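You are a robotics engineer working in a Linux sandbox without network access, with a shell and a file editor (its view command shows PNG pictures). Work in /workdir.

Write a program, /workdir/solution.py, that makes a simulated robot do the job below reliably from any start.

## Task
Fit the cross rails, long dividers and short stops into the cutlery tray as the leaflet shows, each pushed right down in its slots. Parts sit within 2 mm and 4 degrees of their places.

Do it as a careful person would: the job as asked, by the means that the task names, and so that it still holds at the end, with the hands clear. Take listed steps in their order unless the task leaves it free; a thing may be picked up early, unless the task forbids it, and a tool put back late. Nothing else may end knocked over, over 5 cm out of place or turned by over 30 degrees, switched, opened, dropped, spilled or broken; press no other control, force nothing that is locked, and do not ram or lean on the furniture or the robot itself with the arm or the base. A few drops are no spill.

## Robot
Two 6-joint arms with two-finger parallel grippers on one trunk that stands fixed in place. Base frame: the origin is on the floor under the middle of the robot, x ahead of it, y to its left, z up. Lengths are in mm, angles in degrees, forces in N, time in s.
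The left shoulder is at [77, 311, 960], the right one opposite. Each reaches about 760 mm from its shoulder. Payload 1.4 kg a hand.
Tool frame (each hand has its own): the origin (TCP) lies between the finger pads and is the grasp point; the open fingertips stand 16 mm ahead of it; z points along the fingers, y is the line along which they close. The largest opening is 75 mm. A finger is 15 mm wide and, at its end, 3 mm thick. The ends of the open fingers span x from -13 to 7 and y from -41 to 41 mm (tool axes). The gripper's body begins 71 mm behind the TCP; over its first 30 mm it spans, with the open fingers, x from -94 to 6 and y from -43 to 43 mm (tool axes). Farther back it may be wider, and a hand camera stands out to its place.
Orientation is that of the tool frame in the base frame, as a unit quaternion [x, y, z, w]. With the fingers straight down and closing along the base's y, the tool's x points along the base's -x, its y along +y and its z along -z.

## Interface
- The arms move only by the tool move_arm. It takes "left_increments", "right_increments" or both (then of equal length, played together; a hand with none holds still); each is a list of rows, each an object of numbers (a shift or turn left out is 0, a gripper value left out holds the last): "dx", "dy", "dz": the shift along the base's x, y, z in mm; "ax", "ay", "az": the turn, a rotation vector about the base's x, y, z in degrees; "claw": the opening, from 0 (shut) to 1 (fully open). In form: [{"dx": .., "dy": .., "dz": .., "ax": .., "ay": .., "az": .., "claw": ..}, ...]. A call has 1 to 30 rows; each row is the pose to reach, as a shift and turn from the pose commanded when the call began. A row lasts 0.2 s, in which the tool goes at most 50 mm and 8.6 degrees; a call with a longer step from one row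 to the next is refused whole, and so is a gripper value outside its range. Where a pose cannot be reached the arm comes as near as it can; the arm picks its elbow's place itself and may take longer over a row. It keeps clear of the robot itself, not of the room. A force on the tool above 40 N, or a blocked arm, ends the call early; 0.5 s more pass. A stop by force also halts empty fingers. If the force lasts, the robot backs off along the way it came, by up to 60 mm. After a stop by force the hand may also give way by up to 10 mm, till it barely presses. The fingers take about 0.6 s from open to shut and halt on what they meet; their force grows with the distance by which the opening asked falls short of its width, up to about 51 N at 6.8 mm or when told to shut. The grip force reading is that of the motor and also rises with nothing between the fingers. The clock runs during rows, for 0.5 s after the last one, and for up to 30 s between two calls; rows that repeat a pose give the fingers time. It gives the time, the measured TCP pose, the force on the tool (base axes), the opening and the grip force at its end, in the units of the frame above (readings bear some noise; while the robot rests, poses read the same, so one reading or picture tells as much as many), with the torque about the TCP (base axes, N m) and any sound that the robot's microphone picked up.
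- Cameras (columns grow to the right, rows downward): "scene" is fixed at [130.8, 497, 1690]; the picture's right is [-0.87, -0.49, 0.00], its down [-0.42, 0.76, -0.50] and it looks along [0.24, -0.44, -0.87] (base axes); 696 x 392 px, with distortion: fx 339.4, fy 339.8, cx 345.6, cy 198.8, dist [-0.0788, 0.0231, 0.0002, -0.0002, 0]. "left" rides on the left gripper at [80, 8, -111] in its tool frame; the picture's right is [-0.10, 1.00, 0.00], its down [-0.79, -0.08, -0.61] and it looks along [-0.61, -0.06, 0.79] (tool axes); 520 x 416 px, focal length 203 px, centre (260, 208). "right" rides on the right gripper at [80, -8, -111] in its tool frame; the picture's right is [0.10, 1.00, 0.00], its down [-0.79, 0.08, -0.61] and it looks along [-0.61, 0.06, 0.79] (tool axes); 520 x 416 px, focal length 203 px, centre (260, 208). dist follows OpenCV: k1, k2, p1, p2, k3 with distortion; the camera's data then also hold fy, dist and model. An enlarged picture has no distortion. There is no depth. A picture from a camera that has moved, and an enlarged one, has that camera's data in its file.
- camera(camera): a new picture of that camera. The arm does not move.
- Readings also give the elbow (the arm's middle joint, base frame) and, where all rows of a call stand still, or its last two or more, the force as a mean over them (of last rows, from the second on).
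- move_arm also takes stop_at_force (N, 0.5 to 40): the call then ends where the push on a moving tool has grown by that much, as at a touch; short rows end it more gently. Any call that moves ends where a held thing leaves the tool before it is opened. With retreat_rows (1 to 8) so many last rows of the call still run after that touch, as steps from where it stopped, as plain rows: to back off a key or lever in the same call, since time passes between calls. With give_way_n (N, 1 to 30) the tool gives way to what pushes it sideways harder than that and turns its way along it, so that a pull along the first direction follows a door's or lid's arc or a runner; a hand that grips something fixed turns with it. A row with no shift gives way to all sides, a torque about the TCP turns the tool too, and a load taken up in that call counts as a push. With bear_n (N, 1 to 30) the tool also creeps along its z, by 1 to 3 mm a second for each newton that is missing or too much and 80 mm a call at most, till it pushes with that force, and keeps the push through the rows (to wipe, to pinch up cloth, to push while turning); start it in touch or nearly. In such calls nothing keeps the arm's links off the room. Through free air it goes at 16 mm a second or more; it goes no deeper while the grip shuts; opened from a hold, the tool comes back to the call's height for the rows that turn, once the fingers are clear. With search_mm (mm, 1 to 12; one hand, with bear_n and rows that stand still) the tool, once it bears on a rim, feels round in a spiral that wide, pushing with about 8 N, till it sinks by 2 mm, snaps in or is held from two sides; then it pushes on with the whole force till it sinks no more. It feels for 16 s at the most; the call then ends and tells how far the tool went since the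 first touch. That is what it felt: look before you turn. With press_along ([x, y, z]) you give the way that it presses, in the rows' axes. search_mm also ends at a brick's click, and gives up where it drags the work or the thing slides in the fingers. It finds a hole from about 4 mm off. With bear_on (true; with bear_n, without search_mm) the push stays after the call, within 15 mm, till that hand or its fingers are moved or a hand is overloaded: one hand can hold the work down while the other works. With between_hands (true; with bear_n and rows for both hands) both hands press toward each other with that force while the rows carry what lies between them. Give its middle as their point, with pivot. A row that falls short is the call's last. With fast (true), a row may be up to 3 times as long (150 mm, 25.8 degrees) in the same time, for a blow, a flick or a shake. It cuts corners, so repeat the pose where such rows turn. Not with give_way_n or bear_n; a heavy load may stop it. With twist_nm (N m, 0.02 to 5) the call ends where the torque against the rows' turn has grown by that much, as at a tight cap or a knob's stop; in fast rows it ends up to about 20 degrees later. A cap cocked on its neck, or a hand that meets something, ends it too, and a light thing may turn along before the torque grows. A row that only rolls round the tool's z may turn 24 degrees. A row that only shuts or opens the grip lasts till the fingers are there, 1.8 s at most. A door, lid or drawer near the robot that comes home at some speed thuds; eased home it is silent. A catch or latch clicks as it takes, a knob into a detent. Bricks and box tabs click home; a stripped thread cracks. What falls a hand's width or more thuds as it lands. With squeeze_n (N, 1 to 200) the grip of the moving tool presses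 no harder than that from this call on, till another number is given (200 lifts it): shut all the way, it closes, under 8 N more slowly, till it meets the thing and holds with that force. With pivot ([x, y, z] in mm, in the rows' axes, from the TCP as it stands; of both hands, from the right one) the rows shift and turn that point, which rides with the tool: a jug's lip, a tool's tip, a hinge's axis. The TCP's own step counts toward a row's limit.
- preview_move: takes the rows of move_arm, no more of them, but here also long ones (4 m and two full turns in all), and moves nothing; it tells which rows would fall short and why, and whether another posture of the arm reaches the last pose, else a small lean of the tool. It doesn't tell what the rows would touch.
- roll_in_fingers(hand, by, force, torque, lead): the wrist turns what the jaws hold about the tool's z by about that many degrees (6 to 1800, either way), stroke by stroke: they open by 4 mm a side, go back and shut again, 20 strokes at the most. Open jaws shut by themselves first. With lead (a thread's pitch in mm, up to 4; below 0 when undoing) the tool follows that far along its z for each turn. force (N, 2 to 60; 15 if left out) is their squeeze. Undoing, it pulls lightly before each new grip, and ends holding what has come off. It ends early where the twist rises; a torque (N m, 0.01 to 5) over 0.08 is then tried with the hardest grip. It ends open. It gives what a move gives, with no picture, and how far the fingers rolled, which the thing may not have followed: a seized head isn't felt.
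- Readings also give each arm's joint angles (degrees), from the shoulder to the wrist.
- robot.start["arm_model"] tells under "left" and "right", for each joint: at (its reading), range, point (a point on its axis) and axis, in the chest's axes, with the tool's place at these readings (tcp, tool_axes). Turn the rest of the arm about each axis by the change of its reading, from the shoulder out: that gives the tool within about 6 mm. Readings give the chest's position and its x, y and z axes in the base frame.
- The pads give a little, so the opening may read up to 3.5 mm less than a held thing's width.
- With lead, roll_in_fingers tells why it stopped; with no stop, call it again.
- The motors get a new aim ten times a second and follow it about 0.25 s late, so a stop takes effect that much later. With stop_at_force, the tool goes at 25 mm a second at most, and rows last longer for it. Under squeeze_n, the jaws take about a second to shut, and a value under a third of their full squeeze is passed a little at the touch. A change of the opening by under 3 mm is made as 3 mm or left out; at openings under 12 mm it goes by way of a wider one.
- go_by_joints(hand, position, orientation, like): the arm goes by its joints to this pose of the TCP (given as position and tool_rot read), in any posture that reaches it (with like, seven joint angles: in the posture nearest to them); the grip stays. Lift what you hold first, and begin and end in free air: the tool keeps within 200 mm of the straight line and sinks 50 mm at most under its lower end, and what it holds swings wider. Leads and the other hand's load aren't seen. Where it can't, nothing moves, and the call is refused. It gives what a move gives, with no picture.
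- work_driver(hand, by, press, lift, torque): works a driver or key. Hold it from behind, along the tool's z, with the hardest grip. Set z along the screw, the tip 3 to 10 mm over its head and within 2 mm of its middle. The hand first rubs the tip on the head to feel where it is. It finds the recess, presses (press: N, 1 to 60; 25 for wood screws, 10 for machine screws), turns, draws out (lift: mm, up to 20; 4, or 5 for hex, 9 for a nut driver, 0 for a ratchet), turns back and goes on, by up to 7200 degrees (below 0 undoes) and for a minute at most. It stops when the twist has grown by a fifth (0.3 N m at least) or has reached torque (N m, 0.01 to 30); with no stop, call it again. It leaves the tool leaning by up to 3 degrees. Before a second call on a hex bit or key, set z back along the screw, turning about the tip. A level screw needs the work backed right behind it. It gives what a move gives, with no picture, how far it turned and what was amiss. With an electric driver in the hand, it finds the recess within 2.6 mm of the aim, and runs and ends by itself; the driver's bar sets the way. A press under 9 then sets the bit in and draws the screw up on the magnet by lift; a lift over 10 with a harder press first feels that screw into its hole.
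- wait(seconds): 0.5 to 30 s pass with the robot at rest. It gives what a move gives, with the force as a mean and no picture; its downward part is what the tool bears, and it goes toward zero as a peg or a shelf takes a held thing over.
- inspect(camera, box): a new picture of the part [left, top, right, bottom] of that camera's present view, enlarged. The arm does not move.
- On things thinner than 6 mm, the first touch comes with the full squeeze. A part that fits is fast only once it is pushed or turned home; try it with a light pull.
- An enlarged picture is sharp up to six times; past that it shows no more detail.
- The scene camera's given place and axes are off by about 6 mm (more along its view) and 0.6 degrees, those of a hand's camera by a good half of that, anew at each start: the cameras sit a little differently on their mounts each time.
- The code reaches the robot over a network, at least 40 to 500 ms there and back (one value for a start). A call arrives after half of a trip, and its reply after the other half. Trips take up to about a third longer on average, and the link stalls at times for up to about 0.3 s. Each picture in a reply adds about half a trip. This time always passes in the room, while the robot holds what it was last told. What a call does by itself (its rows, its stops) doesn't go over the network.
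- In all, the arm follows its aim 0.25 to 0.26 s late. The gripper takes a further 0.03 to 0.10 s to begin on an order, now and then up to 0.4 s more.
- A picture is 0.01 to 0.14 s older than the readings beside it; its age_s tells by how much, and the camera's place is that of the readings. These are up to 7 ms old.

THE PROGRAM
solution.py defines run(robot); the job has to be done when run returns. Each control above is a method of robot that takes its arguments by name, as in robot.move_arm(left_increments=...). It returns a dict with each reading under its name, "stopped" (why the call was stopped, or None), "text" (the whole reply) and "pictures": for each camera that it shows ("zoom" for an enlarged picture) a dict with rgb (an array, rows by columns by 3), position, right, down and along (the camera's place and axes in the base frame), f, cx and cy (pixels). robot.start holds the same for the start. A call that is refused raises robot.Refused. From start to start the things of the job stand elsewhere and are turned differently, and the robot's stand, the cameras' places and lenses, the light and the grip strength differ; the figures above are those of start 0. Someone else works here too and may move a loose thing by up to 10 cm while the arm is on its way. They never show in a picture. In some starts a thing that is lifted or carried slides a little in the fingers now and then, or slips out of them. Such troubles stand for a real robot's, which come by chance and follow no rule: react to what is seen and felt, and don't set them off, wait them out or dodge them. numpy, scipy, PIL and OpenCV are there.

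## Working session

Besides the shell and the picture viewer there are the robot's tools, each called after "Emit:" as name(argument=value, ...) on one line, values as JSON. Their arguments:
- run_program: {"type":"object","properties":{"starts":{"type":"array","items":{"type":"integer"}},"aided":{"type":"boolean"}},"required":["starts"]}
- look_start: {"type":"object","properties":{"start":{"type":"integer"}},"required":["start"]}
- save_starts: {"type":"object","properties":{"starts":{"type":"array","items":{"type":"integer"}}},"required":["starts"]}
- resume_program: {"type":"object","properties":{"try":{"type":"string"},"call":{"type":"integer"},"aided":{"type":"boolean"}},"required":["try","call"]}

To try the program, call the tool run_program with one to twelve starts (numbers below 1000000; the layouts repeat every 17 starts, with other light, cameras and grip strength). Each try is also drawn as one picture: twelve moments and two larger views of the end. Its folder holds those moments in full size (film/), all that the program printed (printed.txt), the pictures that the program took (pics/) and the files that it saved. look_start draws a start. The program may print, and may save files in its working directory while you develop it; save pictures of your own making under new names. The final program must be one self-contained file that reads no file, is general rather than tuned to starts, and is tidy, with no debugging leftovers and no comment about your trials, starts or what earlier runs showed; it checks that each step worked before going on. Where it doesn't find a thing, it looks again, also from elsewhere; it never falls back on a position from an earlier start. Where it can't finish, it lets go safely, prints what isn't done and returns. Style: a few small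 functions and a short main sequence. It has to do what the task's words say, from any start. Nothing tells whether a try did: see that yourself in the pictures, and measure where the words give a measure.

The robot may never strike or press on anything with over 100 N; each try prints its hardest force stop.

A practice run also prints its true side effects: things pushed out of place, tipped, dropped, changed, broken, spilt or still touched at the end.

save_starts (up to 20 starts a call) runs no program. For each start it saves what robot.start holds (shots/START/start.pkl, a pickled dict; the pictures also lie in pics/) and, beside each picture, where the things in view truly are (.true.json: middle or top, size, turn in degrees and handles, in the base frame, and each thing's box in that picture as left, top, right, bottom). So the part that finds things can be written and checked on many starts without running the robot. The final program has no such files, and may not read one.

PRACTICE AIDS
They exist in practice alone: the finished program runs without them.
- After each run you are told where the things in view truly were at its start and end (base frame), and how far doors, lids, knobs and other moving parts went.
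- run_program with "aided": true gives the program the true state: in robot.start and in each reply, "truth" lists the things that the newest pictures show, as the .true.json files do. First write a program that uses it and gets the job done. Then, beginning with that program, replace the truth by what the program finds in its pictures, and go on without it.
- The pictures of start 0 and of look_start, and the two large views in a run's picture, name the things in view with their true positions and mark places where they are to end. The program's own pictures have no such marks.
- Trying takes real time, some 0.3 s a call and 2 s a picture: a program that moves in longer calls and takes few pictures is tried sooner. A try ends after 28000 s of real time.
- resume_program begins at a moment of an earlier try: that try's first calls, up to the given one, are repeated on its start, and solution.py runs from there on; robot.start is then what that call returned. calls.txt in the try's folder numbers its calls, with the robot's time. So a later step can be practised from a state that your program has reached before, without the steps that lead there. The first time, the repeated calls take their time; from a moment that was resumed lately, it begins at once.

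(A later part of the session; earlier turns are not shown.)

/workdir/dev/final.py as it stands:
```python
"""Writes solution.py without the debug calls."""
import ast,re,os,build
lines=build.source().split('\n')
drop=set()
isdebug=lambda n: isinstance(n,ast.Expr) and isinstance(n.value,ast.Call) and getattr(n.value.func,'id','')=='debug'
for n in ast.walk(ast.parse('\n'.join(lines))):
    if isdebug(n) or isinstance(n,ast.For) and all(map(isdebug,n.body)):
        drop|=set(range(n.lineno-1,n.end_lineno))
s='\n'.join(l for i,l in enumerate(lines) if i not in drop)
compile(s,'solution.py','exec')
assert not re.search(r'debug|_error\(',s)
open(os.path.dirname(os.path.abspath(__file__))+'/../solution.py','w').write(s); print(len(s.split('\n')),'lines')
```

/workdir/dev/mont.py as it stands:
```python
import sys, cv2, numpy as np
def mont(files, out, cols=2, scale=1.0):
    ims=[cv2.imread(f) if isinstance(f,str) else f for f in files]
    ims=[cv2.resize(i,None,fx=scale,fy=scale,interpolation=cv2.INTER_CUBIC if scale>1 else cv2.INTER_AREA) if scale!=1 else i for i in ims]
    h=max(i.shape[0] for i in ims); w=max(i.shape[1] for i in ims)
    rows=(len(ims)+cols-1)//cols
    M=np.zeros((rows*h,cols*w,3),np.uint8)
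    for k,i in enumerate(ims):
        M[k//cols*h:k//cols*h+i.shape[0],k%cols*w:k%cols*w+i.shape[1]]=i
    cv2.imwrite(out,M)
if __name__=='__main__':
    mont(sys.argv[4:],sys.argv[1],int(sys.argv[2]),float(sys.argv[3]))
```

Emit:
run_program(starts=[254,1002,1019,1036,1053,1070], aided=true)

```text
start 254: the program ran to its end; ended at 239 s after 108 calls; force stops 0; side effects: none; picture: runs/038_start254/film.png
truly, at the start (base frame, mm): cutlery tray middle [445.0, 35.0, 768.0], turned -90.0 degrees; cross rail middle [496.0, -96.0, 751.0], turned -1.0 degrees; cross rail middle [445.0, -160.0, 756.0], turned 0.0 degrees; long divider middle [445.0, -200.0, 770.0], turned -90.0 degrees; long divider middle [445.0, -240.0, 770.0], turned -90.0 degrees; long divider middle [445.0, -280.0, 770.0], turned -90.0 degrees; short stop middle [363.0, 207.0, 770.0], turned -90.0 degrees; short stop middle [418.0, 207.0, 770.0], turned -90.0 degrees; short stop middle [473.0, 207.0, 770.0], turned -90.0 degrees; short stop middle [528.0, 207.0, 770.0], turned -90.0 degrees; brown mailer right front ear middle [309.0, 410.0, 741.0], turned to -0.0 degrees (shut 90.0, open 0.0); brown mailer front wall middle [308.0, 520.0, 741.0], turned to 0.0 degrees (shut 90.0, open 0.0); brown mailer middle [395.0, 520.0, 741.0], turned -90.0 degrees; brown mailer right outer wall middle [395.0, 401.0, 741.0], turned to -0.0 degrees (shut 90.0, open 0.0); brown mailer right wall top middle [395.0, 367.0, 741.0], turned to 0.0 degrees (shut 90.0, open 0.0); brown mailer left front ear middle [309.0, 630.0, 741.0], turned to -0.0 degrees (shut 90.0, open 0.0)
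truly, at the end (base frame, mm): cutlery tray middle [445.0, 35.0, 768.0], turned -90.0 degrees; cross rail middle [355.0, 34.0, 757.0], turned 90.0 degrees; cross rail middle [435.0, 34.0, 757.0], turned 90.0 degrees; long divider middle [445.0, -200.0, 770.0], turned -90.0 degrees; long divider middle [445.0, -240.0, 770.0], turned -90.0 degrees; long divider middle [445.0, -280.0, 770.0], turned -90.0 degrees; short stop middle [363.0, 207.0, 770.0], turned -90.0 degrees; short stop middle [418.0, 207.0, 770.0], turned -90.0 degrees; short stop middle [473.0, 207.0, 770.0], turned -90.0 degrees; short stop middle [528.0, 207.0, 770.0], turned -90.0 degrees; brown mailer right front ear middle [309.0, 410.0, 741.0], turned to -0.0 degrees (shut 90.0, open 0.0); brown mailer front wall middle [308.0, 520.0, 741.0], turned to 0.0 degrees (shut 90.0, open 0.0); brown mailer right outer wall middle [395.0, 401.0, 741.0], turned to -0.0 degrees (shut 90.0, open 0.0); brown mailer right wall top middle [395.0, 367.0, 741.0], turned to 0.0 degrees (shut 90.0, open 0.0); brown mailer right inner wall middle [395.0, 334.0, 741.0], turned to 0.0 degrees (shut 90.0, open 0.0); brown mailer middle [395.0, 520.0, 741.0], turned -90.0 degrees
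truly, parts that move: brown mailer right front ear turns from 90 (shut) to 0 (open) degrees: -0 at the start, -0 to -0 on the way, -0 at the end; brown mailer front wall turns from 90 (shut) to 0 (open) degrees: 0 at the start, 0 to 0 on the way, 0 at the end; brown mailer right outer wall turns from 90 (shut) to 0 (open) degrees: -0 at the start, -0 to -0 on the way, -0 at the end; brown mailer right wall top turns from 90 (shut) to 0 (open) degrees: 0 at the start, 0 to 0 on the way, 0 at the end; brown mailer left front ear turns from 90 (shut) to 0 (open) degrees: -0 at the start, -0 to -0 on the way, -0 at the end; brown mailer right inner wall turns from 90 (shut) to 0 (open) degrees: 0 at the start, 0 to 0 on the way, 0 at the end; brown mailer right back ear turns from 90 (shut) to 0 (open) degrees: 0 at the start, 0 to 0 on the way, 0 at the end; brown mailer right lid wing turns from 90 (shut) to 0 (open) degrees: 0 at the start, 0 to 0 on the way, 0 at the end
[108] Not fitted: 3 long divider, 4 short stop

start 1002: the program ran to its end; ended at 204 s after 110 calls; force stops 0; side effects: none; picture: runs/038_start1002/film.png
truly, at the start (base frame, mm): cutlery tray middle [445.0, 35.0, 768.0], turned -90.0 degrees; cross rail middle [496.0, -96.0, 751.0], turned -1.0 degrees; cross rail middle [445.0, -160.0, 756.0], turned 0.0 degrees; long divider middle [445.0, -200.0, 770.0], turned -90.0 degrees; long divider middle [445.0, -240.0, 770.0], turned -90.0 degrees; long divider middle [445.0, -280.0, 770.0], turned -90.0 degrees; short stop middle [363.0, 207.0, 770.0], turned -90.0 degrees; short stop middle [418.0, 207.0, 770.0], turned -90.0 degrees; short stop middle [473.0, 207.0, 770.0], turned -90.0 degrees; short stop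 middle [528.0, 207.0, 770.0], turned -90.0 degrees; brown mailer right inner wall middle [395.0, 334.0, 741.0], turned to 0.0 degrees (shut 90.0, open 0.0); brown mailer right wall top middle [395.0, 367.0, 741.0], turned to 0.0 degrees (shut 90.0, open 0.0); brown mailer right front ear middle [309.0, 410.0, 741.0], turned to -0.0 degrees (shut 90.0, open 0.0); brown mailer right outer wall middle [395.0, 401.0, 741.0], turned to -0.0 degrees (shut 90.0, open 0.0); brown mailer right back ear middle [481.0, 410.0, 741.0], turned to 0.0 degrees (shut 90.0, open 0.0); brown mailer right lid wing middle [568.0, 420.0, 741.0], turned to 0.0 degrees (shut 90.0, open 0.0)
truly, at the end (base frame, mm): cutlery tray middle [445.0, 35.0, 768.0], turned -90.0 degrees; cross rail middle [355.0, 34.0, 757.0], turned 90.0 degrees; cross rail middle [435.0, 34.0, 757.0], turned 90.0 degrees; long divider middle [445.0, -200.0, 770.0], turned -90.0 degrees; long divider middle [445.0, -240.0, 770.0], turned -90.0 degrees; long divider middle [445.0, -280.0, 770.0], turned -90.0 degrees; short stop middle [363.0, 207.0, 770.0], turned -90.0 degrees; short stop middle [418.0, 207.0, 770.0], turned -90.0 degrees; short stop middle [473.0, 207.0, 770.0], turned -90.0 degrees; short stop middle [528.0, 207.0, 770.0], turned -90.0 degrees; brown mailer right front ear middle [309.0, 410.0, 741.0], turned to -0.0 degrees (shut 90.0, open 0.0); brown mailer front wall middle [308.0, 520.0, 741.0], turned to 0.0 degrees (shut 90.0, open 0.0); brown mailer right outer wall middle [395.0, 401.0, 741.0], turned to -0.0 degrees (shut 90.0, open 0.0); brown mailer right wall top middle [395.0, 367.0, 741.0], turned to 0.0 degrees (shut 90.0, open 0.0); brown mailer right inner wall middle [395.0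, 334.0, 741.0], turned to 0.0 degrees (shut 90.0, open 0.0); brown mailer middle [395.0, 520.0, 741.0], turned -90.0 degrees
truly, parts that move: brown mailer right inner wall turns from 90 (shut) to 0 (open) degrees: 0 at the start, 0 to 0 on the way, 0 at the end; brown mailer right wall top turns from 90 (shut) to 0 (open) degrees: 0 at the start, 0 to 0 on the way, 0 at the end; brown mailer right front ear turns from 90 (shut) to 0 (open) degrees: -0 at the start, -0 to -0 on the way, -0 at the end; brown mailer right outer wall turns from 90 (shut) to 0 (open) degrees: -0 at the start, -0 to -0 on the way, -0 at the end; brown mailer right back ear turns from 90 (shut) to 0 (open) degrees: 0 at the start, 0 to 0 on the way, 0 at the end; brown mailer right lid wing turns from 90 (shut) to 0 (open) degrees: 0 at the start, 0 to 0 on the way, 0 at the end; brown mailer front wall turns from 90 (shut) to 0 (open) degrees: 0 at the start, 0 to 0 on the way, 0 at the end; brown mailer left front ear turns from 90 (shut) to 0 (open) degrees: -0 at the start, -0 to -0 on the way, -0 at the end
[110] Not fitted: 3 long divider, 4 short stop

start 1019: the program ran to its end; ended at 330 s after 159 calls; force stops 0; side effects: none; picture: runs/038_start1019/film.png
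truly, at the start (base frame, mm): cutlery tray middle [445.0, 35.0, 768.0], turned -90.0 degrees; cross rail middle [496.0, -96.0, 751.0], turned -1.0 degrees; cross rail middle [445.0, -160.0, 756.0], turned 0.0 degrees; long divider middle [445.0, -200.0, 770.0], turned -90.0 degrees; long divider middle [445.0, -240.0, 770.0], turned -90.0 degrees; long divider middle [445.0, -280.0, 770.0], turned -90.0 degrees; short stop middle [363.0, 207.0, 770.0], turned -90.0 degrees; short stop middle [418.0, 207.0, 770.0], turned -90.0 degrees; short stop middle [473.0, 207.0, 770.0], turned -90.0 degrees; short stop middle [528.0, 207.0, 770.0], turned -90.0 degrees; brown mailer right inner wall middle [395.0, 334.0, 741.0], turned to 0.0 degrees (shut 90.0, open 0.0); brown mailer right wall top middle [395.0, 367.0, 741.0], turned to 0.0 degrees (shut 90.0, open 0.0); brown mailer right front ear middle [309.0, 410.0, 741.0], turned to -0.0 degrees (shut 90.0, open 0.0); brown mailer right outer wall middle [395.0, 401.0, 741.0], turned to -0.0 degrees (shut 90.0, open 0.0); brown mailer right back ear middle [481.0, 410.0, 741.0], turned to 0.0 degrees (shut 90.0, open 0.0)
truly, at the end (base frame, mm): cutlery tray middle [445.0, 35.0, 768.0], turned -90.0 degrees; cross rail middle [355.0, 34.0, 757.0], turned 90.0 degrees; cross rail middle [435.0, 34.0, 757.0], turned 90.0 degrees; long divider middle [445.0, -200.0, 770.0], turned -90.0 degrees; long divider middle [445.0, -240.0, 770.0], turned -90.0 degrees; long divider middle [445.0, -280.0, 770.0], turned -90.0 degrees; short stop middle [418.0, 207.0, 770.0], turned -90.0 degrees; short stop middle [473.0, 207.0, 770.0], turned -90.0 degrees; short stop middle [528.0, 207.0, 770.0], turned -90.0 degrees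; brown mailer right front ear middle [309.0, 410.0, 741.0], turned to -0.0 degrees (shut 90.0, open 0.0); brown mailer front wall middle [308.0, 520.0, 741.0], turned to 0.0 degrees (shut 90.0, open 0.0); brown mailer right outer wall middle [395.0, 401.0, 741.0], turned to -0.0 degrees (shut 90.0, open 0.0); brown mailer right wall top middle [395.0, 367.0, 741.0], turned to 0.0 degrees (shut 90.0, open 0.0); brown mailer right inner wall middle [395.0, 334.0, 741.0], turned to 0.0 degrees (shut 90.0, open 0.0); brown mailer middle [395.0, 520.0, 741.0], turned -90.0 degrees; brown mailer left front ear middle [309.0, 630.0, 741.0], turned to -0.0 degrees (shut 90.0, open 0.0)
truly, parts that move: brown mailer right inner wall turns from 90 (shut) to 0 (open) degrees: 0 at the start, 0 to 0 on the way, 0 at the end; brown mailer right wall top turns from 90 (shut) to 0 (open) degrees: 0 at the start, 0 to 0 on the way, 0 at the end; brown mailer right front ear turns from 90 (shut) to 0 (open) degrees: -0 at the start, -0 to -0 on the way, -0 at the end; brown mailer right outer wall turns from 90 (shut) to 0 (open) degrees: -0 at the start, -0 to -0 on the way, -0 at the end; brown mailer right back ear turns from 90 (shut) to 0 (open) degrees: 0 at the start, 0 to 0 on the way, 0 at the end; brown mailer front wall turns from 90 (shut) to 0 (open) degrees: 0 at the start, 0 to 0 on the way, 0 at the end; brown mailer right lid wing turns from 90 (shut) to 0 (open) degrees: 0 at the start, 0 to 0 on the way, 0 at the end; brown mailer left front ear turns from 90 (shut) to 0 (open) degrees: -0 at the start, -0 to -0 on the way, -0 at the end
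[44] Trying again: a cross rail has slid down in the fingers.
[159] Not fitted: 3 long divider, 4 short stop

start 1036: the program ran to its end; ended at 215 s after 115 calls; force stops 0; side effects: none; picture: runs/038_start1036/film.png
truly, at the start (base frame, mm): cutlery tray middle [445.0, 35.0, 768.0], turned -90.0 degrees; cross rail middle [496.0, -96.0, 751.0], turned -1.0 degrees; cross rail middle [445.0, -160.0, 756.0], turned 0.0 degrees; long divider middle [445.0, -200.0, 770.0], turned -90.0 degrees; long divider middle [445.0, -240.0, 770.0], turned -90.0 degrees; long divider middle [445.0, -280.0, 770.0], turned -90.0 degrees; short stop middle [363.0, 207.0, 770.0], turned -90.0 degrees; short stop middle [418.0, 207.0, 770.0], turned -90.0 degrees; short stop middle [473.0, 207.0, 770.0], turned -90.0 degrees; short stop middle [528.0, 207.0, 770.0], turned -90.0 degrees; brown mailer right inner wall middle [395.0, 334.0, 741.0], turned to 0.0 degrees (shut 90.0, open 0.0); brown mailer right wall top middle [395.0, 367.0, 741.0], turned to 0.0 degrees (shut 90.0, open 0.0); brown mailer right front ear middle [309.0, 410.0, 741.0], turned to -0.0 degrees (shut 90.0, open 0.0); brown mailer right outer wall middle [395.0, 401.0, 741.0], turned to -0.0 degrees (shut 90.0, open 0.0); brown mailer right back ear middle [481.0, 410.0, 741.0], turned to 0.0 degrees (shut 90.0, open 0.0)
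truly, at the end (base frame, mm): cutlery tray middle [445.0, 35.0, 768.0], turned -90.0 degrees; cross rail middle [355.0, 34.0, 757.0], turned 90.0 degrees; cross rail middle [435.0, 34.0, 757.0], turned 90.0 degrees; long divider middle [445.0, -200.0, 770.0], turned -90.0 degrees; long divider middle [445.0, -240.0, 770.0], turned -90.0 degrees; long divider middle [445.0, -280.0, 770.0], turned -90.0 degrees; short stop middle [363.0, 207.0, 770.0], turned -90.0 degrees; short stop middle [418.0, 207.0, 770.0], turned -90.0 degrees; short stop middle [473.0, 207.0, 770.0], turned -90.0 degrees; short stop middle [528.0, 207.0, 770.0], turned -90.0 degrees; brown mailer right front ear middle [309.0, 410.0, 741.0], turned to -0.0 degrees (shut 90.0, open 0.0); brown mailer front wall middle [308.0, 520.0, 741.0], turned to 0.0 degrees (shut 90.0, open 0.0); brown mailer right outer wall middle [395.0, 401.0, 741.0], turned to -0.0 degrees (shut 90.0, open 0.0); brown mailer right wall top middle [395.0, 367.0, 741.0], turned to 0.0 degrees (shut 90.0, open 0.0); brown mailer right inner wall middle [395.0, 334.0, 741.0], turned to 0.0 degrees (shut 90.0, open 0.0); brown mailer middle [395.0, 520.0, 741.0], turned -90.0 degrees
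truly, parts that move: brown mailer right inner wall turns from 90 (shut) to 0 (open) degrees: 0 at the start, 0 to 0 on the way, 0 at the end; brown mailer right wall top turns from 90 (shut) to 0 (open) degrees: 0 at the start, 0 to 0 on the way, 0 at the end; brown mailer right front ear turns from 90 (shut) to 0 (open) degrees: -0 at the start, -0 to -0 on the way, -0 at the end; brown mailer right outer wall turns from 90 (shut) to 0 (open) degrees: -0 at the start, -0 to -0 on the way, -0 at the end; brown mailer right back ear turns from 90 (shut) to 0 (open) degrees: 0 at the start, 0 to 0 on the way, 0 at the end; brown mailer front wall turns from 90 (shut) to 0 (open) degrees: 0 at the start, 0 to 0 on the way, 0 at the end; brown mailer right lid wing turns from 90 (shut) to 0 (open) degrees: 0 at the start, 0 to 0 on the way, 0 at the end
[115] Not fitted: 3 long divider, 4 short stop

start 1053: the program ran to its end; ended at 236 s after 111 calls; force stops 0; side effects: none; picture: runs/038_start1053/film.png
truly, at the start (base frame, mm): cutlery tray middle [445.0, 35.0, 768.0], turned -90.0 degrees; cross rail middle [496.0, -96.0, 751.0], turned -1.0 degrees; cross rail middle [445.0, -160.0, 756.0], turned 0.0 degrees; long divider middle [445.0, -200.0, 770.0], turned -90.0 degrees; long divider middle [445.0, -240.0, 770.0], turned -90.0 degrees; long divider middle [445.0, -280.0, 770.0], turned -90.0 degrees; short stop middle [363.0, 207.0, 770.0], turned -90.0 degrees; short stop middle [418.0, 207.0, 770.0], turned -90.0 degrees; short stop middle [473.0, 207.0, 770.0], turned -90.0 degrees; short stop middle [528.0, 207.0, 770.0], turned -90.0 degrees; brown mailer front wall middle [308.0, 520.0, 741.0], turned to 0.0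 degrees (shut 90.0, open 0.0); brown mailer right front ear middle [309.0, 410.0, 741.0], turned to -0.0 degrees (shut 90.0, open 0.0); brown mailer middle [395.0, 520.0, 741.0], turned -90.0 degrees; brown mailer right outer wall middle [395.0, 401.0, 741.0], turned to -0.0 degrees (shut 90.0, open 0.0); brown mailer right wall top middle [395.0, 367.0, 741.0], turned to 0.0 degrees (shut 90.0, open 0.0); brown mailer left front ear middle [309.0, 630.0, 741.0], turned to -0.0 degrees (shut 90.0, open 0.0)
truly, at the end (base frame, mm): cutlery tray middle [445.0, 35.0, 768.0], turned -90.0 degrees; cross rail middle [355.0, 34.0, 757.0], turned 90.0 degrees; cross rail middle [435.0, 34.0, 757.0], turned 90.0 degrees; long divider middle [445.0, -200.0, 770.0], turned -90.0 degrees; long divider middle [445.0, -240.0, 770.0], turned -90.0 degrees; long divider middle [445.0, -280.0, 770.0], turned -90.0 degrees; short stop middle [363.0, 207.0, 770.0], turned -90.0 degrees; short stop middle [418.0, 207.0, 770.0], turned -90.0 degrees; short stop middle [473.0, 207.0, 770.0], turned -90.0 degrees; short stop middle [528.0, 207.0, 770.0], turned -90.0 degrees; brown mailer right front ear middle [309.0, 410.0, 741.0], turned to -0.0 degrees (shut 90.0, open 0.0); brown mailer front wall middle [308.0, 520.0, 741.0], turned to 0.0 degrees (shut 90.0, open 0.0); brown mailer right outer wall middle [395.0, 401.0, 741.0], turned to -0.0 degrees (shut 90.0, open 0.0); brown mailer right wall top middle [395.0, 367.0, 741.0], turned to 0.0 degrees (shut 90.0, open 0.0); brown mailer right inner wall middle [395.0, 334.0, 741.0], turned to 0.0 degrees (shut 90.0, open 0.0); brown mailer middle [395.0, 520.0, 741.0], turned -90.0 degrees
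truly, parts that move: brown mailer front wall turns from 90 (shut) to 0 (open) degrees: 0 at the start, 0 to 0 on the way, 0 at the end; brown mailer right front ear turns from 90 (shut) to 0 (open) degrees: -0 at the start, -0 to -0 on the way, -0 at the end; brown mailer right outer wall turns from 90 (shut) to 0 (open) degrees: -0 at the start, -0 to -0 on the way, -0 at the end; brown mailer right wall top turns from 90 (shut) to 0 (open) degrees: 0 at the start, 0 to 0 on the way, 0 at the end; brown mailer left front ear turns from 90 (shut) to 0 (open) degrees: -0 at the start, -0 to -0 on the way, -0 at the end; brown mailer right inner wall turns from 90 (shut) to 0 (open) degrees: 0 at the start, 0 to 0 on the way, 0 at the end; brown mailer right back ear turns from 90 (shut) to 0 (open) degrees: 0 at the start, 0 to 0 on the way, 0 at the end; brown mailer right lid wing turns from 90 (shut) to 0 (open) degrees: 0 at the start, 0 to 0 on the way, 0 at the end
[111] Not fitted: 3 long divider, 4 short stop

start 1070: the program ran to its end; ended at 235 s after 125 calls; force stops 0; side effects: none; picture: runs/038_start1070/film.png
truly, at the start (base frame, mm): cutlery tray middle [445.0, 35.0, 768.0], turned -90.0 degrees; cross rail middle [496.0, -96.0, 751.0], turned -1.0 degrees; cross rail middle [445.0, -160.0, 756.0], turned 0.0 degrees; long divider middle [445.0, -200.0, 770.0], turned -90.0 degrees; long divider middle [445.0, -240.0, 770.0], turned -90.0 degrees; long divider middle [445.0, -280.0, 770.0], turned -90.0 degrees; short stop middle [363.0, 207.0, 770.0], turned -90.0 degrees; short stop middle [418.0, 207.0, 770.0], turned -90.0 degrees; short stop middle [473.0, 207.0, 770.0], turned -90.0 degrees; short stop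 middle [528.0, 207.0, 770.0], turned -90.0 degrees; brown mailer right front ear middle [309.0, 410.0, 741.0], turned to -0.0 degrees (shut 90.0, open 0.0); brown mailer front wall middle [308.0, 520.0, 741.0], turned to 0.0 degrees (shut 90.0, open 0.0); brown mailer middle [395.0, 520.0, 741.0], turned -90.0 degrees; brown mailer right outer wall middle [395.0, 401.0, 741.0], turned to -0.0 degrees (shut 90.0, open 0.0); brown mailer right wall top middle [395.0, 367.0, 741.0], turned to 0.0 degrees (shut 90.0, open 0.0); brown mailer left front ear middle [309.0, 630.0, 741.0], turned to -0.0 degrees (shut 90.0, open 0.0)
truly, at the end (base frame, mm): cutlery tray middle [445.0, 35.0, 768.0], turned -90.0 degrees; cross rail middle [355.0, 34.0, 757.0], turned 90.0 degrees; cross rail middle [435.0, 35.0, 757.0], turned 90.0 degrees; long divider middle [445.0, -200.0, 770.0], turned -90.0 degrees; long divider middle [445.0, -240.0, 770.0], turned -90.0 degrees; long divider middle [445.0, -280.0, 770.0], turned -90.0 degrees; short stop middle [363.0, 207.0, 770.0], turned -90.0 degrees; short stop middle [418.0, 207.0, 770.0], turned -90.0 degrees; short stop middle [473.0, 207.0, 770.0], turned -90.0 degrees; short stop middle [528.0, 207.0, 770.0], turned -90.0 degrees; brown mailer right front ear middle [309.0, 410.0, 741.0], turned to -0.0 degrees (shut 90.0, open 0.0); brown mailer front wall middle [308.0, 520.0, 741.0], turned to 0.0 degrees (shut 90.0, open 0.0); brown mailer right outer wall middle [395.0, 401.0, 741.0], turned to -0.0 degrees (shut 90.0, open 0.0); brown mailer right wall top middle [395.0, 367.0, 741.0], turned to 0.0 degrees (shut 90.0, open 0.0); brown mailer middle [395.0, 520.0, 741.0], turned -90.0 degrees; brown mailer right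 inner wall middle [395.0, 334.0, 741.0], turned to 0.0 degrees (shut 90.0, open 0.0)
truly, parts that move: brown mailer right front ear turns from 90 (shut) to 0 (open) degrees: -0 at the start, -0 to -0 on the way, -0 at the end; brown mailer front wall turns from 90 (shut) to 0 (open) degrees: 0 at the start, 0 to 0 on the way, 0 at the end; brown mailer right outer wall turns from 90 (shut) to 0 (open) degrees: -0 at the start, -0 to -0 on the way, -0 at the end; brown mailer right wall top turns from 90 (shut) to 0 (open) degrees: 0 at the start, 0 to 0 on the way, 0 at the end; brown mailer left front ear turns from 90 (shut) to 0 (open) degrees: -0 at the start, -0 to -0 on the way, -0 at the end; brown mailer right inner wall turns from 90 (shut) to 0 (open) degrees: 0 at the start, 0 to 0 on the way, 0 at the end; brown mailer right back ear turns from 90 (shut) to 0 (open) degrees: 0 at the start, 0 to 0 on the way, 0 at the end; brown mailer right lid wing turns from 90 (shut) to 0 (open) degrees: 0 at the start, 0 to 0 on the way, 0 at the end
[125] Not fitted: 3 long divider, 4 short stop
```

```bash
cd /workdir/runs; for d in 038_*; do echo "== $d"; grep -E "=====|blocked|SAID|shove|shut|NOTE" $d/log.txt | cut -c1-200;  grep -A8 -m1 "shut" $d/log.txt | grep -m1 state | cut -c1-220; done; grep -n -E "state|stayed|stray " 038_start1019/log.txt | head -5 | cut -c1-250
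```

```text
== 038_start1002
[26] ===== name=cross rail arm=right cost=16.17 seat=[-90.   0.] width=10.0 lean=0.0 giver=0
[35] shut miss=[-0.1 -0.6 -0.9  0.1  0.1  0. ] w=9.1
[69] ===== name=cross rail arm=right cost=2.64 seat=[-10.   0.] width=10.0 lean=20.0 giver=0
[78] shut miss=[-1.1 -0.3 -0.4 -0.1  0.2 -0.1] w=9.0
[110] SAID Not fitted: 3 long divider, 4 short stop
[41] state x=-1.67 y=[-0.5 -3.6] h=[70.7 72.2] F=[ 0.3 -0.2 -0.4] slip=[-0.3  0.1 -1.5 -0.  -0.1 -0.1] err=[ 0.2 -0.1 -0.5  1. ]
== 038_start1019
[26] ===== name=cross rail arm=right cost=16.29 seat=[-90.   0.] width=10.0 lean=0.0 giver=0
[38] shut miss=[ 0.3  0.3 -1.   0.3 -0.1 -0.1] w=9.2
[44] SAID Trying again: a cross rail has slid down in the fingers.
[78] ===== name=cross rail arm=right cost=18.75 seat=[-90.   0.] width=10.0 lean=0.0 giver=0
[86] shut miss=[-0.3 -1.   0.3 -0.   0.   0.2] w=9.0
[115] ===== name=cross rail arm=right cost=2.59 seat=[-10.   0.] width=10.0 lean=20.0 giver=0
[124] shut miss=[-0.6 -0.  -0.8  0.2  0.2 -0. ] w=9.0
[159] SAID Not fitted: 3 long divider, 4 short stop
[44] state x=-0.96 y=[-1.9 -4.9] h=[55.5 60.6] F=[0.6 0.3 0.2] slip=[ 1.5 -0.1 11.   0.1 -1.3 -0.2] err=[-0.2  0.5  0.   2. ]
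== 038_start1036
[26] ===== name=cross rail arm=right cost=16.23 seat=[-90.   0.] width=10.0 lean=0.0 giver=0
[35] shut miss=[-0.2  1.  -1.  -0.  -0.2 -0.3] w=9.0
[65] ===== name=cross rail arm=right cost=2.64 seat=[-10.   0.] width=10.0 lean=20.0 giver=0
[75] shut miss=[ 0.3 -0.3 -0.1  0.2 -0.2 -0.1] w=9.0
[115] SAID Not fitted: 3 long divider, 4 short stop
[41] state x=-0.9 y=[-3.2 -7.3] h=[71.3 70.2] F=[ 0.5  0.6 -0.2] slip=[ 0.1 -0.1 -1.8  0.1  0.4 -0.1] err=[-0.8 -0.3 -0.2  0. ]
== 038_start1053
[27] ===== name=cross rail arm=right cost=16.25 seat=[-90.   0.] width=10.0 lean=0.0 giver=0
[36] shut miss=[-0.6 -0.1 -0.7 -0.2 -0.2  0. ] w=9.1
[69] ===== name=cross rail arm=right cost=2.6 seat=[-10.   0.] width=10.0 lean=20.0 giver=0
[78] shut miss=[-1.   0.  -0.4 -0.1 -0.3  0. ] w=9.1
[111] SAID Not fitted: 3 long divider, 4 short stop
== 038_start1070
[26] ===== name=cross rail arm=right cost=16.24 seat=[-90.   0.] width=10.0 lean=0.0 giver=0
[37] shut miss=[ 0.9 -0.7 -0.8  0.2 -0.1  0.1] w=9.0
[70] ===== name=cross rail arm=right cost=2.61 seat=[-10.   0.] width=10.0 lean=20.0 giver=0
[79] shut miss=[-1.  -0.8 -0.2  0.1 -0.1 -0.1] w=9.0
[125] SAID Not fitted: 3 long divider, 4 short stop
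== 038_start254
[26] ===== name=cross rail arm=right cost=16.25 seat=[-90.   0.] width=10.0 lean=0.0 giver=0
[35] shut miss=[ 0.6 -0.7  0.9  0.1  0.2  0.2] w=9.0
[66] ===== name=cross rail arm=right cost=2.63 seat=[-10.   0.] width=10.0 lean=20.0 giver=0
[76] shut miss=[ 1.  -0.8 -0.3  0.4  0.5 -0.2] w=9.0
[108] SAID Not fitted: 3 long divider, 4 short stop
[41] state x=-1.75 y=[-2.2 -2.5] h=[71.6 70.5] F=[-0.5 -0.9 -0.1] slip=[ 0.4  0.1 -0.1  0.1  0.5 -0.2] err=[ 0.3 -0.3  0.   0. ]
148:[44] state x=-0.96 y=[-1.9 -4.9] h=[55.5 60.6] F=[0.6 0.3 0.2] slip=[ 1.5 -0.1 11.   0.1 -1.3 -0.2] err=[-0.2  0.5  0.   2. ]
189:[67] stayed share=0.69 best=0.64
231:[78] stayed share=0.74 best=0.92
248:[92] state x=0.94 y=[-1.2 -3.1] h=[68.3 70.1] F=[ 0.1  1.  -1.6] slip=[-0.  -0.   0.1  0.1 -0.2 -0.3] err=[-0.2 -0.2  0.2  1. ]
253:[96] state x=1.14 y=[-0.4 -0.5] h=[55.9 55.5] F=[ 0.  -0.7  0. ] slip=[-0.  -0.   0.1  0.1 -0.  -0.2] err=[ 0.2 -0.4 -0.3  0. ]
```

```bash
cd /workdir/runs/038_start1019; sed -n '148,240p' log.txt | grep -E "stray|stayed|eye|=====|shut" | cut -c1-220; ls pics/*.png | wc -l; python3 /workdir/dev/mont.py /tmp/m.png 3 0.6 $(ls d*_stray.jpg)
```

```text
[47] d055_eye.jpg share=0.94 moved=[-1.7  2.1  1.3  0.1 -0.2 -0. ]
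[59] d056_eye.jpg share=0.93 moved=[-0.7  0.2 -1.2  0.  -0.  -0.3]
[62] d057_eye.jpg share=0.94 moved=[-1.3  2.   0.1  0.2  0.1 -0.2]
[66] d058_eye.jpg share=0.95 moved=[-0.3  1.9 -0.6  0.3 -0.   0.2]
[67] strays scores=[6394.8 6258.5 6170.6 6090.  6040.1 6010.  5969.5 5938.1 5853.8 5617.4]
[67] stayed share=0.69 best=0.64
[67] d092_stray.jpg share=0.64 at=[  54.7 -127.2   20.4  166.9   -1.     0.1] err=[  0.7  -2.7  -1.3 166.9   0. ]
[67] d093_stray.jpg share=0.64 at=[  54.7 -127.2   20.4  166.9   -1.     0.1] err=[  0.7  -2.7  -1.3 166.9   0. ]
[67] d094_stray.jpg share=0.64 at=[  54.7 -127.2   20.4  166.9   -1.     0.1] err=[  0.7  -2.7  -1.3 166.9   0. ]
[71] d095_eye.jpg share=0.86 moved=[-0.3  0.4 -0.  -0.2 -0.1 -0.1]
[74] d096_eye.jpg share=0.96 moved=[ 0.8 -0.1  0.  -0.1 -0.1 -0.3]
[77] d097_eye.jpg share=0.87 moved=[-0.1  1.  -0.2  0.2 -0.1 -0.2]
[78] strays scores=[7297.2 7246.3 7209.5 7187.5 7131.1 7115.1 7034.9 6987.2 6979.1 6824.3]
[78] stayed share=0.74 best=0.92
[78] d131_stray.jpg share=0.92 at=[  54.  -127.5   -0.2   -0.2   -0.1   -0.7] err=[-0.1 -0.4 -0.2  0.2  0. ]
[78] d132_stray.jpg share=0.92 at=[  54.  -127.5   -0.2   -0.2   -0.1   -0.7] err=[-0.1 -0.4 -0.2  0.2  0. ]
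[78] d133_stray.jpg share=0.92 at=[  54.  -127.5   -0.2   -0.2   -0.1   -0.7] err=[-0.1 -0.4 -0.2  0.2  0. ]
[78] ===== name=cross rail arm=right cost=18.75 seat=[-90.   0.] width=10.0 lean=0.0 giver=0
[80] d134_eye.jpg share=0.89 moved=[-1.8  2.7  0.4  0.1 -0.3 -0.2]
[86] shut miss=[-0.3 -1.   0.3 -0.   0.   0.2] w=9.0
66
```

View /tmp/m.png

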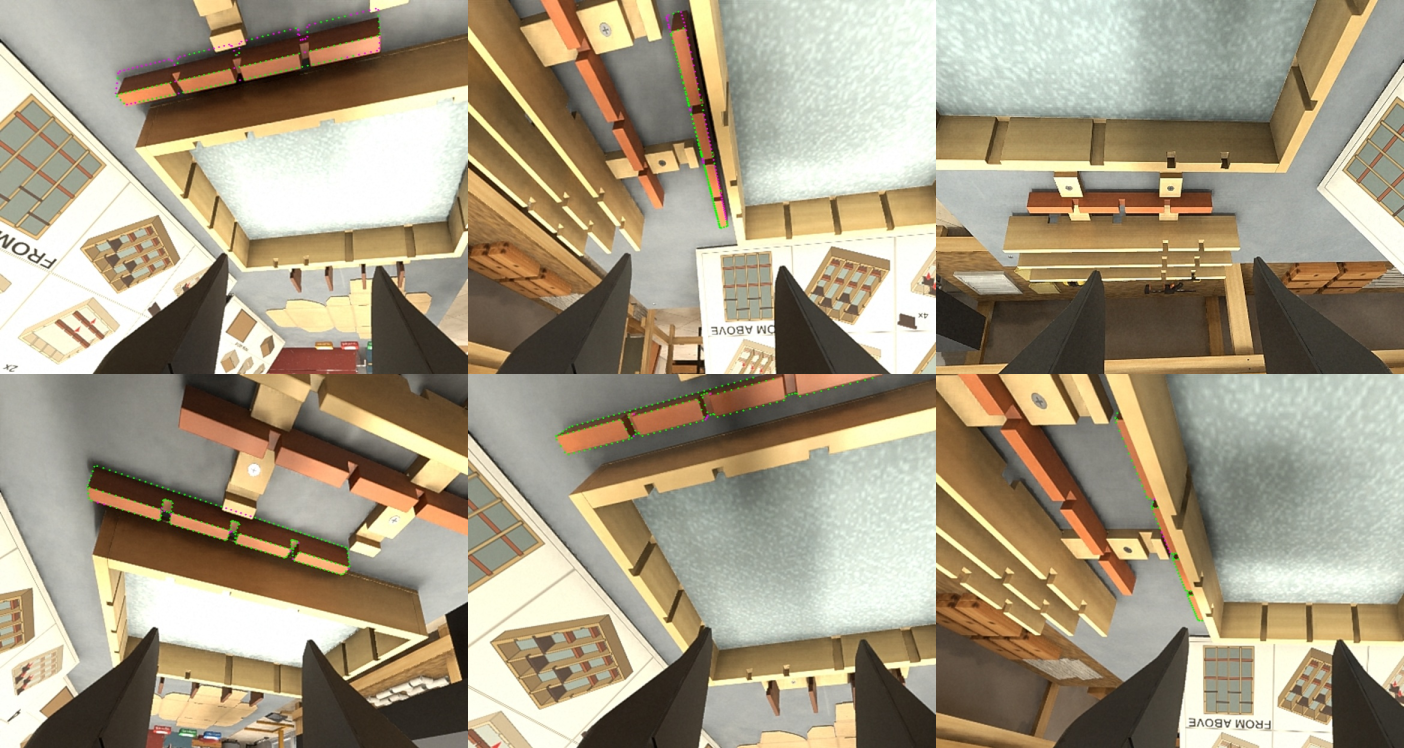

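```bash
cd /workdir/dev; python3 final.py; cp ../solution.py final_v3.txt; python3 -m pyflakes ../solution.py 2>&1 | head; diff final_v2.txt final_v3.txt
```

```text
1603 lines
python3.13: No module named pyflakes
1045c1045
< FACE_GRIPS = {RAIL: (-22, 15), DIVIDER: (-40, 22), STOP: (0, 18)}
---
> FACE_GRIPS = {RAIL: ((-22, 26), 15), DIVIDER: ((-40, 8), 22), STOP: ((0,), 18)}
1063,1064c1063,1064
<     along, depth = FACE_GRIPS[shape]
<     for lean, flip in product(range(0, 50, 5), WAYS_ROUND):
---
>     spots, depth = FACE_GRIPS[shape]
>     for along, lean, flip in product(spots, range(0, 50, 5), WAYS_ROUND):
1067c1067
<         yield Grip(flip @ faces, shape.size[1], np.array([0, 0, depth + 14]), 0, lean / 8)
---
>         yield Grip(flip @ faces, shape.size[1], np.array([0, 0, depth + 14]), 0, lean / 8 + (along - spots[0]) / 4)
1130c1130,1132
<     return sum(12 for missed in cell.missed if np.linalg.norm(gap(missed, tool)) < 30)
---
>     """The cost of bringing the fingertips back to where they failed, which is more in the same attitude."""
>     near = [missed for missed in cell.missed if np.linalg.norm(apply(missed, TIP) - apply(tool, TIP)) < 22]
>     return sum(10 + 6 * (np.linalg.norm(gap(missed, tool)[3:]) < 20) for missed in near)
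1147,1150c1149,1154
<     """The best of these ways by which the part can also be taken from where it is."""
<     best = Plan(HOPELESS, seat=seat, part=part)
<     for plan in plans:
<         plan = plan._replace(part=part)
---
>     """The best of these ways by which the part can also be taken from where it is.
> 
>     The hand may roll away from a wall beside a rail, which the pads then tip to match."""
>     best, axis = Plan(HOPELESS, seat=seat, part=part), pose((0, 0, part.shape.size[2] * 2 / 3))
>     for roll, plan in product((0, -14, 14) if part.shape is RAIL else (0,), plans):
>         plan, rolled = plan._replace(part=part, cost=plan.cost + abs(roll)), axis @ pose(turn=(roll, 0, 0)) @ inv(axis)
1152c1156
<             best = min(best, with_take(cell, plan, take, best.cost), key=by_cost)
---
>             best = min(best, with_take(cell, plan, rolled @ take, best.cost), key=by_cost)
1249c1253,1254
<     cell.travel(arm, part.pose @ pose(70 * unit(away)) @ plan.take, FULL_OPENING)
---
>     over = part.pose @ pose(70 * unit(away)) @ plan.take
>     cell.travel(arm, raised(over, max(0, SAFE_Z - 12 - apply(over, TIP)[2])), FULL_OPENING)
1254c1259,1260
<     arm.move(part.pose @ pose(away) @ plan.take, speed=100, opening=plan.opening, pause=2)
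---
>     arm.grip(plan.opening)
>     arm.move(part.pose @ pose(away) @ plan.take, speed=100, pause=2)
```

Emit:
run_program(starts=[255,256,257,258,259,260,261,262,263,264,268,271])

```text
start 255: the program ran to its end; ended at 766 s after 467 calls; force stops 0; side effects: none; picture: runs/039_start255/film.png
truly, at the start (base frame, mm): cutlery tray middle [545.0, 35.0, 768.0], turned -90.0 degrees; cross rail middle [545.0, -120.0, 756.0], turned 0.0 degrees; cross rail middle [545.0, -160.0, 756.0], turned 0.0 degrees; long divider middle [545.0, -200.0, 770.0], turned -90.0 degrees; long divider middle [545.0, -240.0, 770.0], turned -90.0 degrees; long divider middle [545.0, -280.0, 770.0], turned -90.0 degrees; short stop middle [463.0, 207.0, 770.0], turned -90.0 degrees; short stop middle [518.0, 207.0, 770.0], turned -90.0 degrees; short stop middle [573.0, 207.0, 770.0], turned -90.0 degrees; short stop middle [628.0, 207.0, 770.0], turned -90.0 degrees; brown mailer front wall middle [408.0, 520.0, 741.0], turned to 0.0 degrees (shut 90.0, open 0.0); brown mailer right front ear middle [409.0, 410.0, 741.0], turned to -0.0 degrees (shut 90.0, open 0.0); brown mailer left front ear middle [409.0, 630.0, 741.0], turned to -0.0 degrees (shut 90.0, open 0.0); brown mailer middle [495.0, 520.0, 741.0], turned -90.0 degrees; brown mailer right outer wall middle [495.0, 401.0, 741.0], turned to -0.0 degrees (shut 90.0, open 0.0); brown mailer right wall top middle [495.0, 367.0, 741.0], turned to 0.0 degrees (shut 90.0, open 0.0)
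truly, at the end (base frame, mm): cutlery tray middle [539.0, 36.0, 768.0], turned -90.0 degrees; cross rail middle [528.0, 36.0, 757.0], turned 90.0 degrees; cross rail middle [448.0, 36.0, 757.0], turned 90.0 degrees; long divider middle [538.0, 88.0, 771.0], turned -90.0 degrees; long divider middle [538.0, 37.0, 771.0], turned -90.0 degrees; long divider middle [538.0, -15.0, 771.0], turned -90.0 degrees; short stop middle [588.0, 63.0, 772.0], turned -90.0 degrees; short stop middle [589.0, -40.0, 771.0], turned -89.0 degrees; short stop middle [633.0, 12.0, 771.0], turned -89.0 degrees; short stop middle [633.0, 114.0, 771.0], turned -90.0 degrees; brown mailer right front ear middle [409.0, 410.0, 741.0], turned to -0.0 degrees (shut 90.0, open 0.0); brown mailer front wall middle [408.0, 520.0, 741.0], turned to 0.0 degrees (shut 90.0, open 0.0); brown mailer right outer wall middle [495.0, 401.0, 741.0], turned to -0.0 degrees (shut 90.0, open 0.0); brown mailer right wall top middle [495.0, 367.0, 741.0], turned to 0.0 degrees (shut 90.0, open 0.0); brown mailer middle [495.0, 520.0, 741.0], turned -90.0 degrees; brown mailer right inner wall middle [495.0, 334.0, 741.0], turned to 0.0 degrees (shut 90.0, open 0.0)
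truly, parts that move: brown mailer front wall turns from 90 (shut) to 0 (open) degrees: 0 at the start, 0 to 0 on the way, 0 at the end; brown mailer right front ear turns from 90 (shut) to 0 (open) degrees: -0 at the start, -0 to -0 on the way, -0 at the end; brown mailer left front ear turns from 90 (shut) to 0 (open) degrees: -0 at the start, -0 to -0 on the way, -0 at the end; brown mailer right outer wall turns from 90 (shut) to 0 (open) degrees: -0 at the start, -0 to -0 on the way, -0 at the end; brown mailer right wall top turns from 90 (shut) to 0 (open) degrees: 0 at the start, 0 to 0 on the way, 0 at the end; brown mailer right inner wall turns from 90 (shut) to 0 (open) degrees: 0 at the start, 0 to 0 on the way, 0 at the end; brown mailer right back ear turns from 90 (shut) to 0 (open) degrees: 0 at the start, 0 to 0 on the way, 0 at the end; brown mailer right lid wing turns from 90 (shut) to 0 (open) degrees: 0 at the start, 0 to 0 on the way, 0 at the end
All nine parts are seated.

start 256: the program ran to its end; ended at 733 s after 448 calls; force stops 0; side effects: none; picture: runs/039_start256/film.png
truly, at the start (base frame, mm): cutlery tray middle [345.0, -165.0, 768.0], turned -90.0 degrees; cross rail middle [345.0, -320.0, 756.0], turned 0.0 degrees; cross rail middle [345.0, -360.0, 756.0], turned 0.0 degrees; long divider middle [345.0, -400.0, 770.0], turned -90.0 degrees; long divider middle [345.0, -440.0, 770.0], turned -90.0 degrees; long divider middle [385.0, -504.0, 765.0], turned -89.0 degrees; short stop middle [263.0, 7.0, 770.0], turned -90.0 degrees; short stop middle [318.0, 7.0, 770.0], turned -90.0 degrees; short stop middle [373.0, 7.0, 770.0], turned -90.0 degrees; short stop middle [428.0, 7.0, 770.0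], turned -90.0 degrees; brown mailer right inner wall middle [295.0, 134.0, 741.0], turned to 0.0 degrees (shut 90.0, open 0.0); brown mailer right wall top middle [295.0, 167.0, 741.0], turned to 0.0 degrees (shut 90.0, open 0.0); brown mailer right outer wall middle [295.0, 201.0, 741.0], turned to -0.0 degrees (shut 90.0, open 0.0); brown mailer right front ear middle [209.0, 210.0, 741.0], turned to -0.0 degrees (shut 90.0, open 0.0); brown mailer right back ear middle [381.0, 210.0, 741.0], turned to 0.0 degrees (shut 90.0, open 0.0); brown mailer right lid wing middle [468.0, 221.0, 741.0], turned to 0.0 degrees (shut 90.0, open 0.0)
truly, at the end (base frame, mm): cutlery tray middle [345.0, -165.0, 768.0], turned -90.0 degrees; cross rail middle [335.0, -165.0, 757.0], turned 90.0 degrees; cross rail middle [255.0, -165.0, 757.0], turned 90.0 degrees; long divider middle [345.0, -114.0, 771.0], turned -90.0 degrees; long divider middle [344.0, -165.0, 771.0], turned -90.0 degrees; long divider middle [345.0, -216.0, 771.0], turned -90.0 degrees; short stop middle [439.0, -190.0, 772.0], turned -90.0 degrees; short stop middle [440.0, -88.0, 771.0], turned -90.0 degrees; short stop middle [395.0, -139.0, 771.0], turned -90.0 degrees; short stop middle [395.0, -242.0, 771.0], turned -90.0 degrees; brown mailer left outer wall middle [295.0, 439.0, 741.0], turned to -0.0 degrees (shut 90.0, open 0.0); brown mailer left front ear middle [209.0, 430.0, 741.0], turned to -0.0 degrees (shut 90.0, open 0.0); brown mailer left inner wall middle [295.0, 506.0, 741.0], turned to 0.0 degrees (shut 90.0, open 0.0); brown mailer middle [295.0, 320.0, 741.0], turned -90.0 degrees; brown mailer front wall middle [208.0, 320.0, 741.0], turned to 0.0 degrees (shut 90.0, open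 0.0); bumper box middle [295.0, 600.0, 749.0], turned -3.0 degrees
truly, parts that move: brown mailer right inner wall turns from 90 (shut) to 0 (open) degrees: 0 at the start, 0 to 0 on the way, 0 at the end; brown mailer right wall top turns from 90 (shut) to 0 (open) degrees: 0 at the start, 0 to 0 on the way, 0 at the end; brown mailer right outer wall turns from 90 (shut) to 0 (open) degrees: -0 at the start, -0 to -0 on the way, -0 at the end; brown mailer right front ear turns from 90 (shut) to 0 (open) degrees: -0 at the start, -0 to -0 on the way, -0 at the end; brown mailer right back ear turns from 90 (shut) to 0 (open) degrees: 0 at the start, 0 to 0 on the way, 0 at the end; brown mailer right lid wing turns from 90 (shut) to 0 (open) degrees: 0 at the start, 0 to 0 on the way, 0 at the end; brown mailer back wall turns from 90 (shut) to 0 (open) degrees: -0 at the start, -0 to -0 on the way, -0 at the end; brown mailer left outer wall turns from 90 (shut) to 0 (open) degrees: -0 at the start, -0 to -0 on the way, -0 at the end
All nine parts are seated.

start 257: the program ran to its end; ended at 744 s after 440 calls; force stops 0; side effects: none; picture: runs/039_start257/film.png
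truly, at the start (base frame, mm): cutlery tray middle [445.0, 35.0, 768.0], turned -90.0 degrees; cross rail middle [445.0, -120.0, 756.0], turned 0.0 degrees; cross rail middle [445.0, -160.0, 756.0], turned 0.0 degrees; long divider middle [445.0, -200.0, 770.0], turned -90.0 degrees; long divider middle [445.0, -240.0, 770.0], turned -90.0 degrees; long divider middle [450.0, -307.0, 765.0], turned -91.0 degrees; short stop middle [363.0, 207.0, 770.0], turned -90.0 degrees; short stop middle [418.0, 207.0, 770.0], turned -90.0 degrees; short stop middle [473.0, 207.0, 770.0], turned -90.0 degrees; short stop middle [528.0, 207.0, 770.0], turned -90.0 degrees; brown mailer right inner wall middle [395.0, 334.0, 741.0], turned to 0.0 degrees (shut 90.0, open 0.0); brown mailer right wall top middle [395.0, 367.0, 741.0], turned to 0.0 degrees (shut 90.0, open 0.0); brown mailer right front ear middle [309.0, 410.0, 741.0], turned to -0.0 degrees (shut 90.0, open 0.0); brown mailer right outer wall middle [395.0, 401.0, 741.0], turned to -0.0 degrees (shut 90.0, open 0.0); brown mailer right back ear middle [481.0, 410.0, 741.0], turned to 0.0 degrees (shut 90.0, open 0.0); brown mailer front wall middle [308.0, 520.0, 741.0], turned to 0.0 degrees (shut 90.0, open 0.0)
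truly, at the end (base frame, mm): cutlery tray middle [445.0, 35.0, 768.0], turned -90.0 degrees; cross rail middle [355.0, 35.0, 757.0], turned 90.0 degrees; cross rail middle [435.0, 35.0, 757.0], turned 90.0 degrees; long divider middle [444.0, 87.0, 771.0], turned -90.0 degrees; long divider middle [444.0, 35.0, 771.0], turned -90.0 degrees; long divider middle [444.0, -16.0, 771.0], turned -90.0 degrees; short stop middle [494.0, -43.0, 771.0], turned -89.0 degrees; short stop middle [539.0, 10.0, 771.0], turned -89.0 degrees; short stop middle [494.0, 61.0, 771.0], turned -89.0 degrees; short stop middle [540.0, 112.0, 771.0], turned -90.0 degrees; brown mailer right inner wall middle [395.0, 334.0, 741.0], turned to 0.0 degrees (shut 90.0, open 0.0)
truly, parts that move: brown mailer right inner wall turns from 90 (shut) to 0 (open) degrees: 0 at the start, 0 to 0 on the way, 0 at the end; brown mailer right wall top turns from 90 (shut) to 0 (open) degrees: 0 at the start, 0 to 0 on the way, 0 at the end; brown mailer right front ear turns from 90 (shut) to 0 (open) degrees: -0 at the start, -0 to -0 on the way, -0 at the end; brown mailer right outer wall turns from 90 (shut) to 0 (open) degrees: -0 at the start, -0 to -0 on the way, -0 at the end; brown mailer right back ear turns from 90 (shut) to 0 (open) degrees: 0 at the start, 0 to 0 on the way, 0 at the end; brown mailer front wall turns from 90 (shut) to 0 (open) degrees: 0 at the start, 0 to 0 on the way, 0 at the end; brown mailer right lid wing turns from 90 (shut) to 0 (open) degrees: 0 at the start, 0 to 0 on the way, 0 at the end; brown mailer back wall turns from 90 (shut) to 0 (open) degrees: -0 at the start, -0 to -0 on the way, -0 at the end
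All nine parts are seated.

start 258: the program ran to its end; ended at 635 s after 436 calls; force stops 0; side effects: none; picture: runs/039_start258/film.png
truly, at the start (base frame, mm): cutlery tray middle [445.0, 35.0, 768.0], turned -90.0 degrees; cross rail middle [445.0, -120.0, 756.0], turned 0.0 degrees; cross rail middle [445.0, -160.0, 756.0], turned 0.0 degrees; long divider middle [445.0, -200.0, 770.0], turned -90.0 degrees; long divider middle [445.0, -240.0, 770.0], turned -90.0 degrees; long divider middle [443.0, -303.0, 765.0], turned -93.0 degrees; short stop middle [363.0, 207.0, 770.0], turned -90.0 degrees; short stop middle [418.0, 207.0, 770.0], turned -90.0 degrees; short stop middle [473.0, 207.0, 770.0], turned -90.0 degrees; short stop middle [528.0, 207.0, 770.0], turned -90.0 degrees; brown mailer right inner wall middle [395.0, 334.0, 741.0], turned to 0.0 degrees (shut 90.0, open 0.0); brown mailer right wall top middle [395.0, 367.0, 741.0], turned to 0.0 degrees (shut 90.0, open 0.0); brown mailer right front ear middle [309.0, 410.0, 741.0], turned to -0.0 degrees (shut 90.0, open 0.0); brown mailer right outer wall middle [395.0, 401.0, 741.0], turned to -0.0 degrees (shut 90.0, open 0.0); brown mailer right back ear middle [481.0, 410.0, 741.0], turned to 0.0 degrees (shut 90.0, open 0.0)
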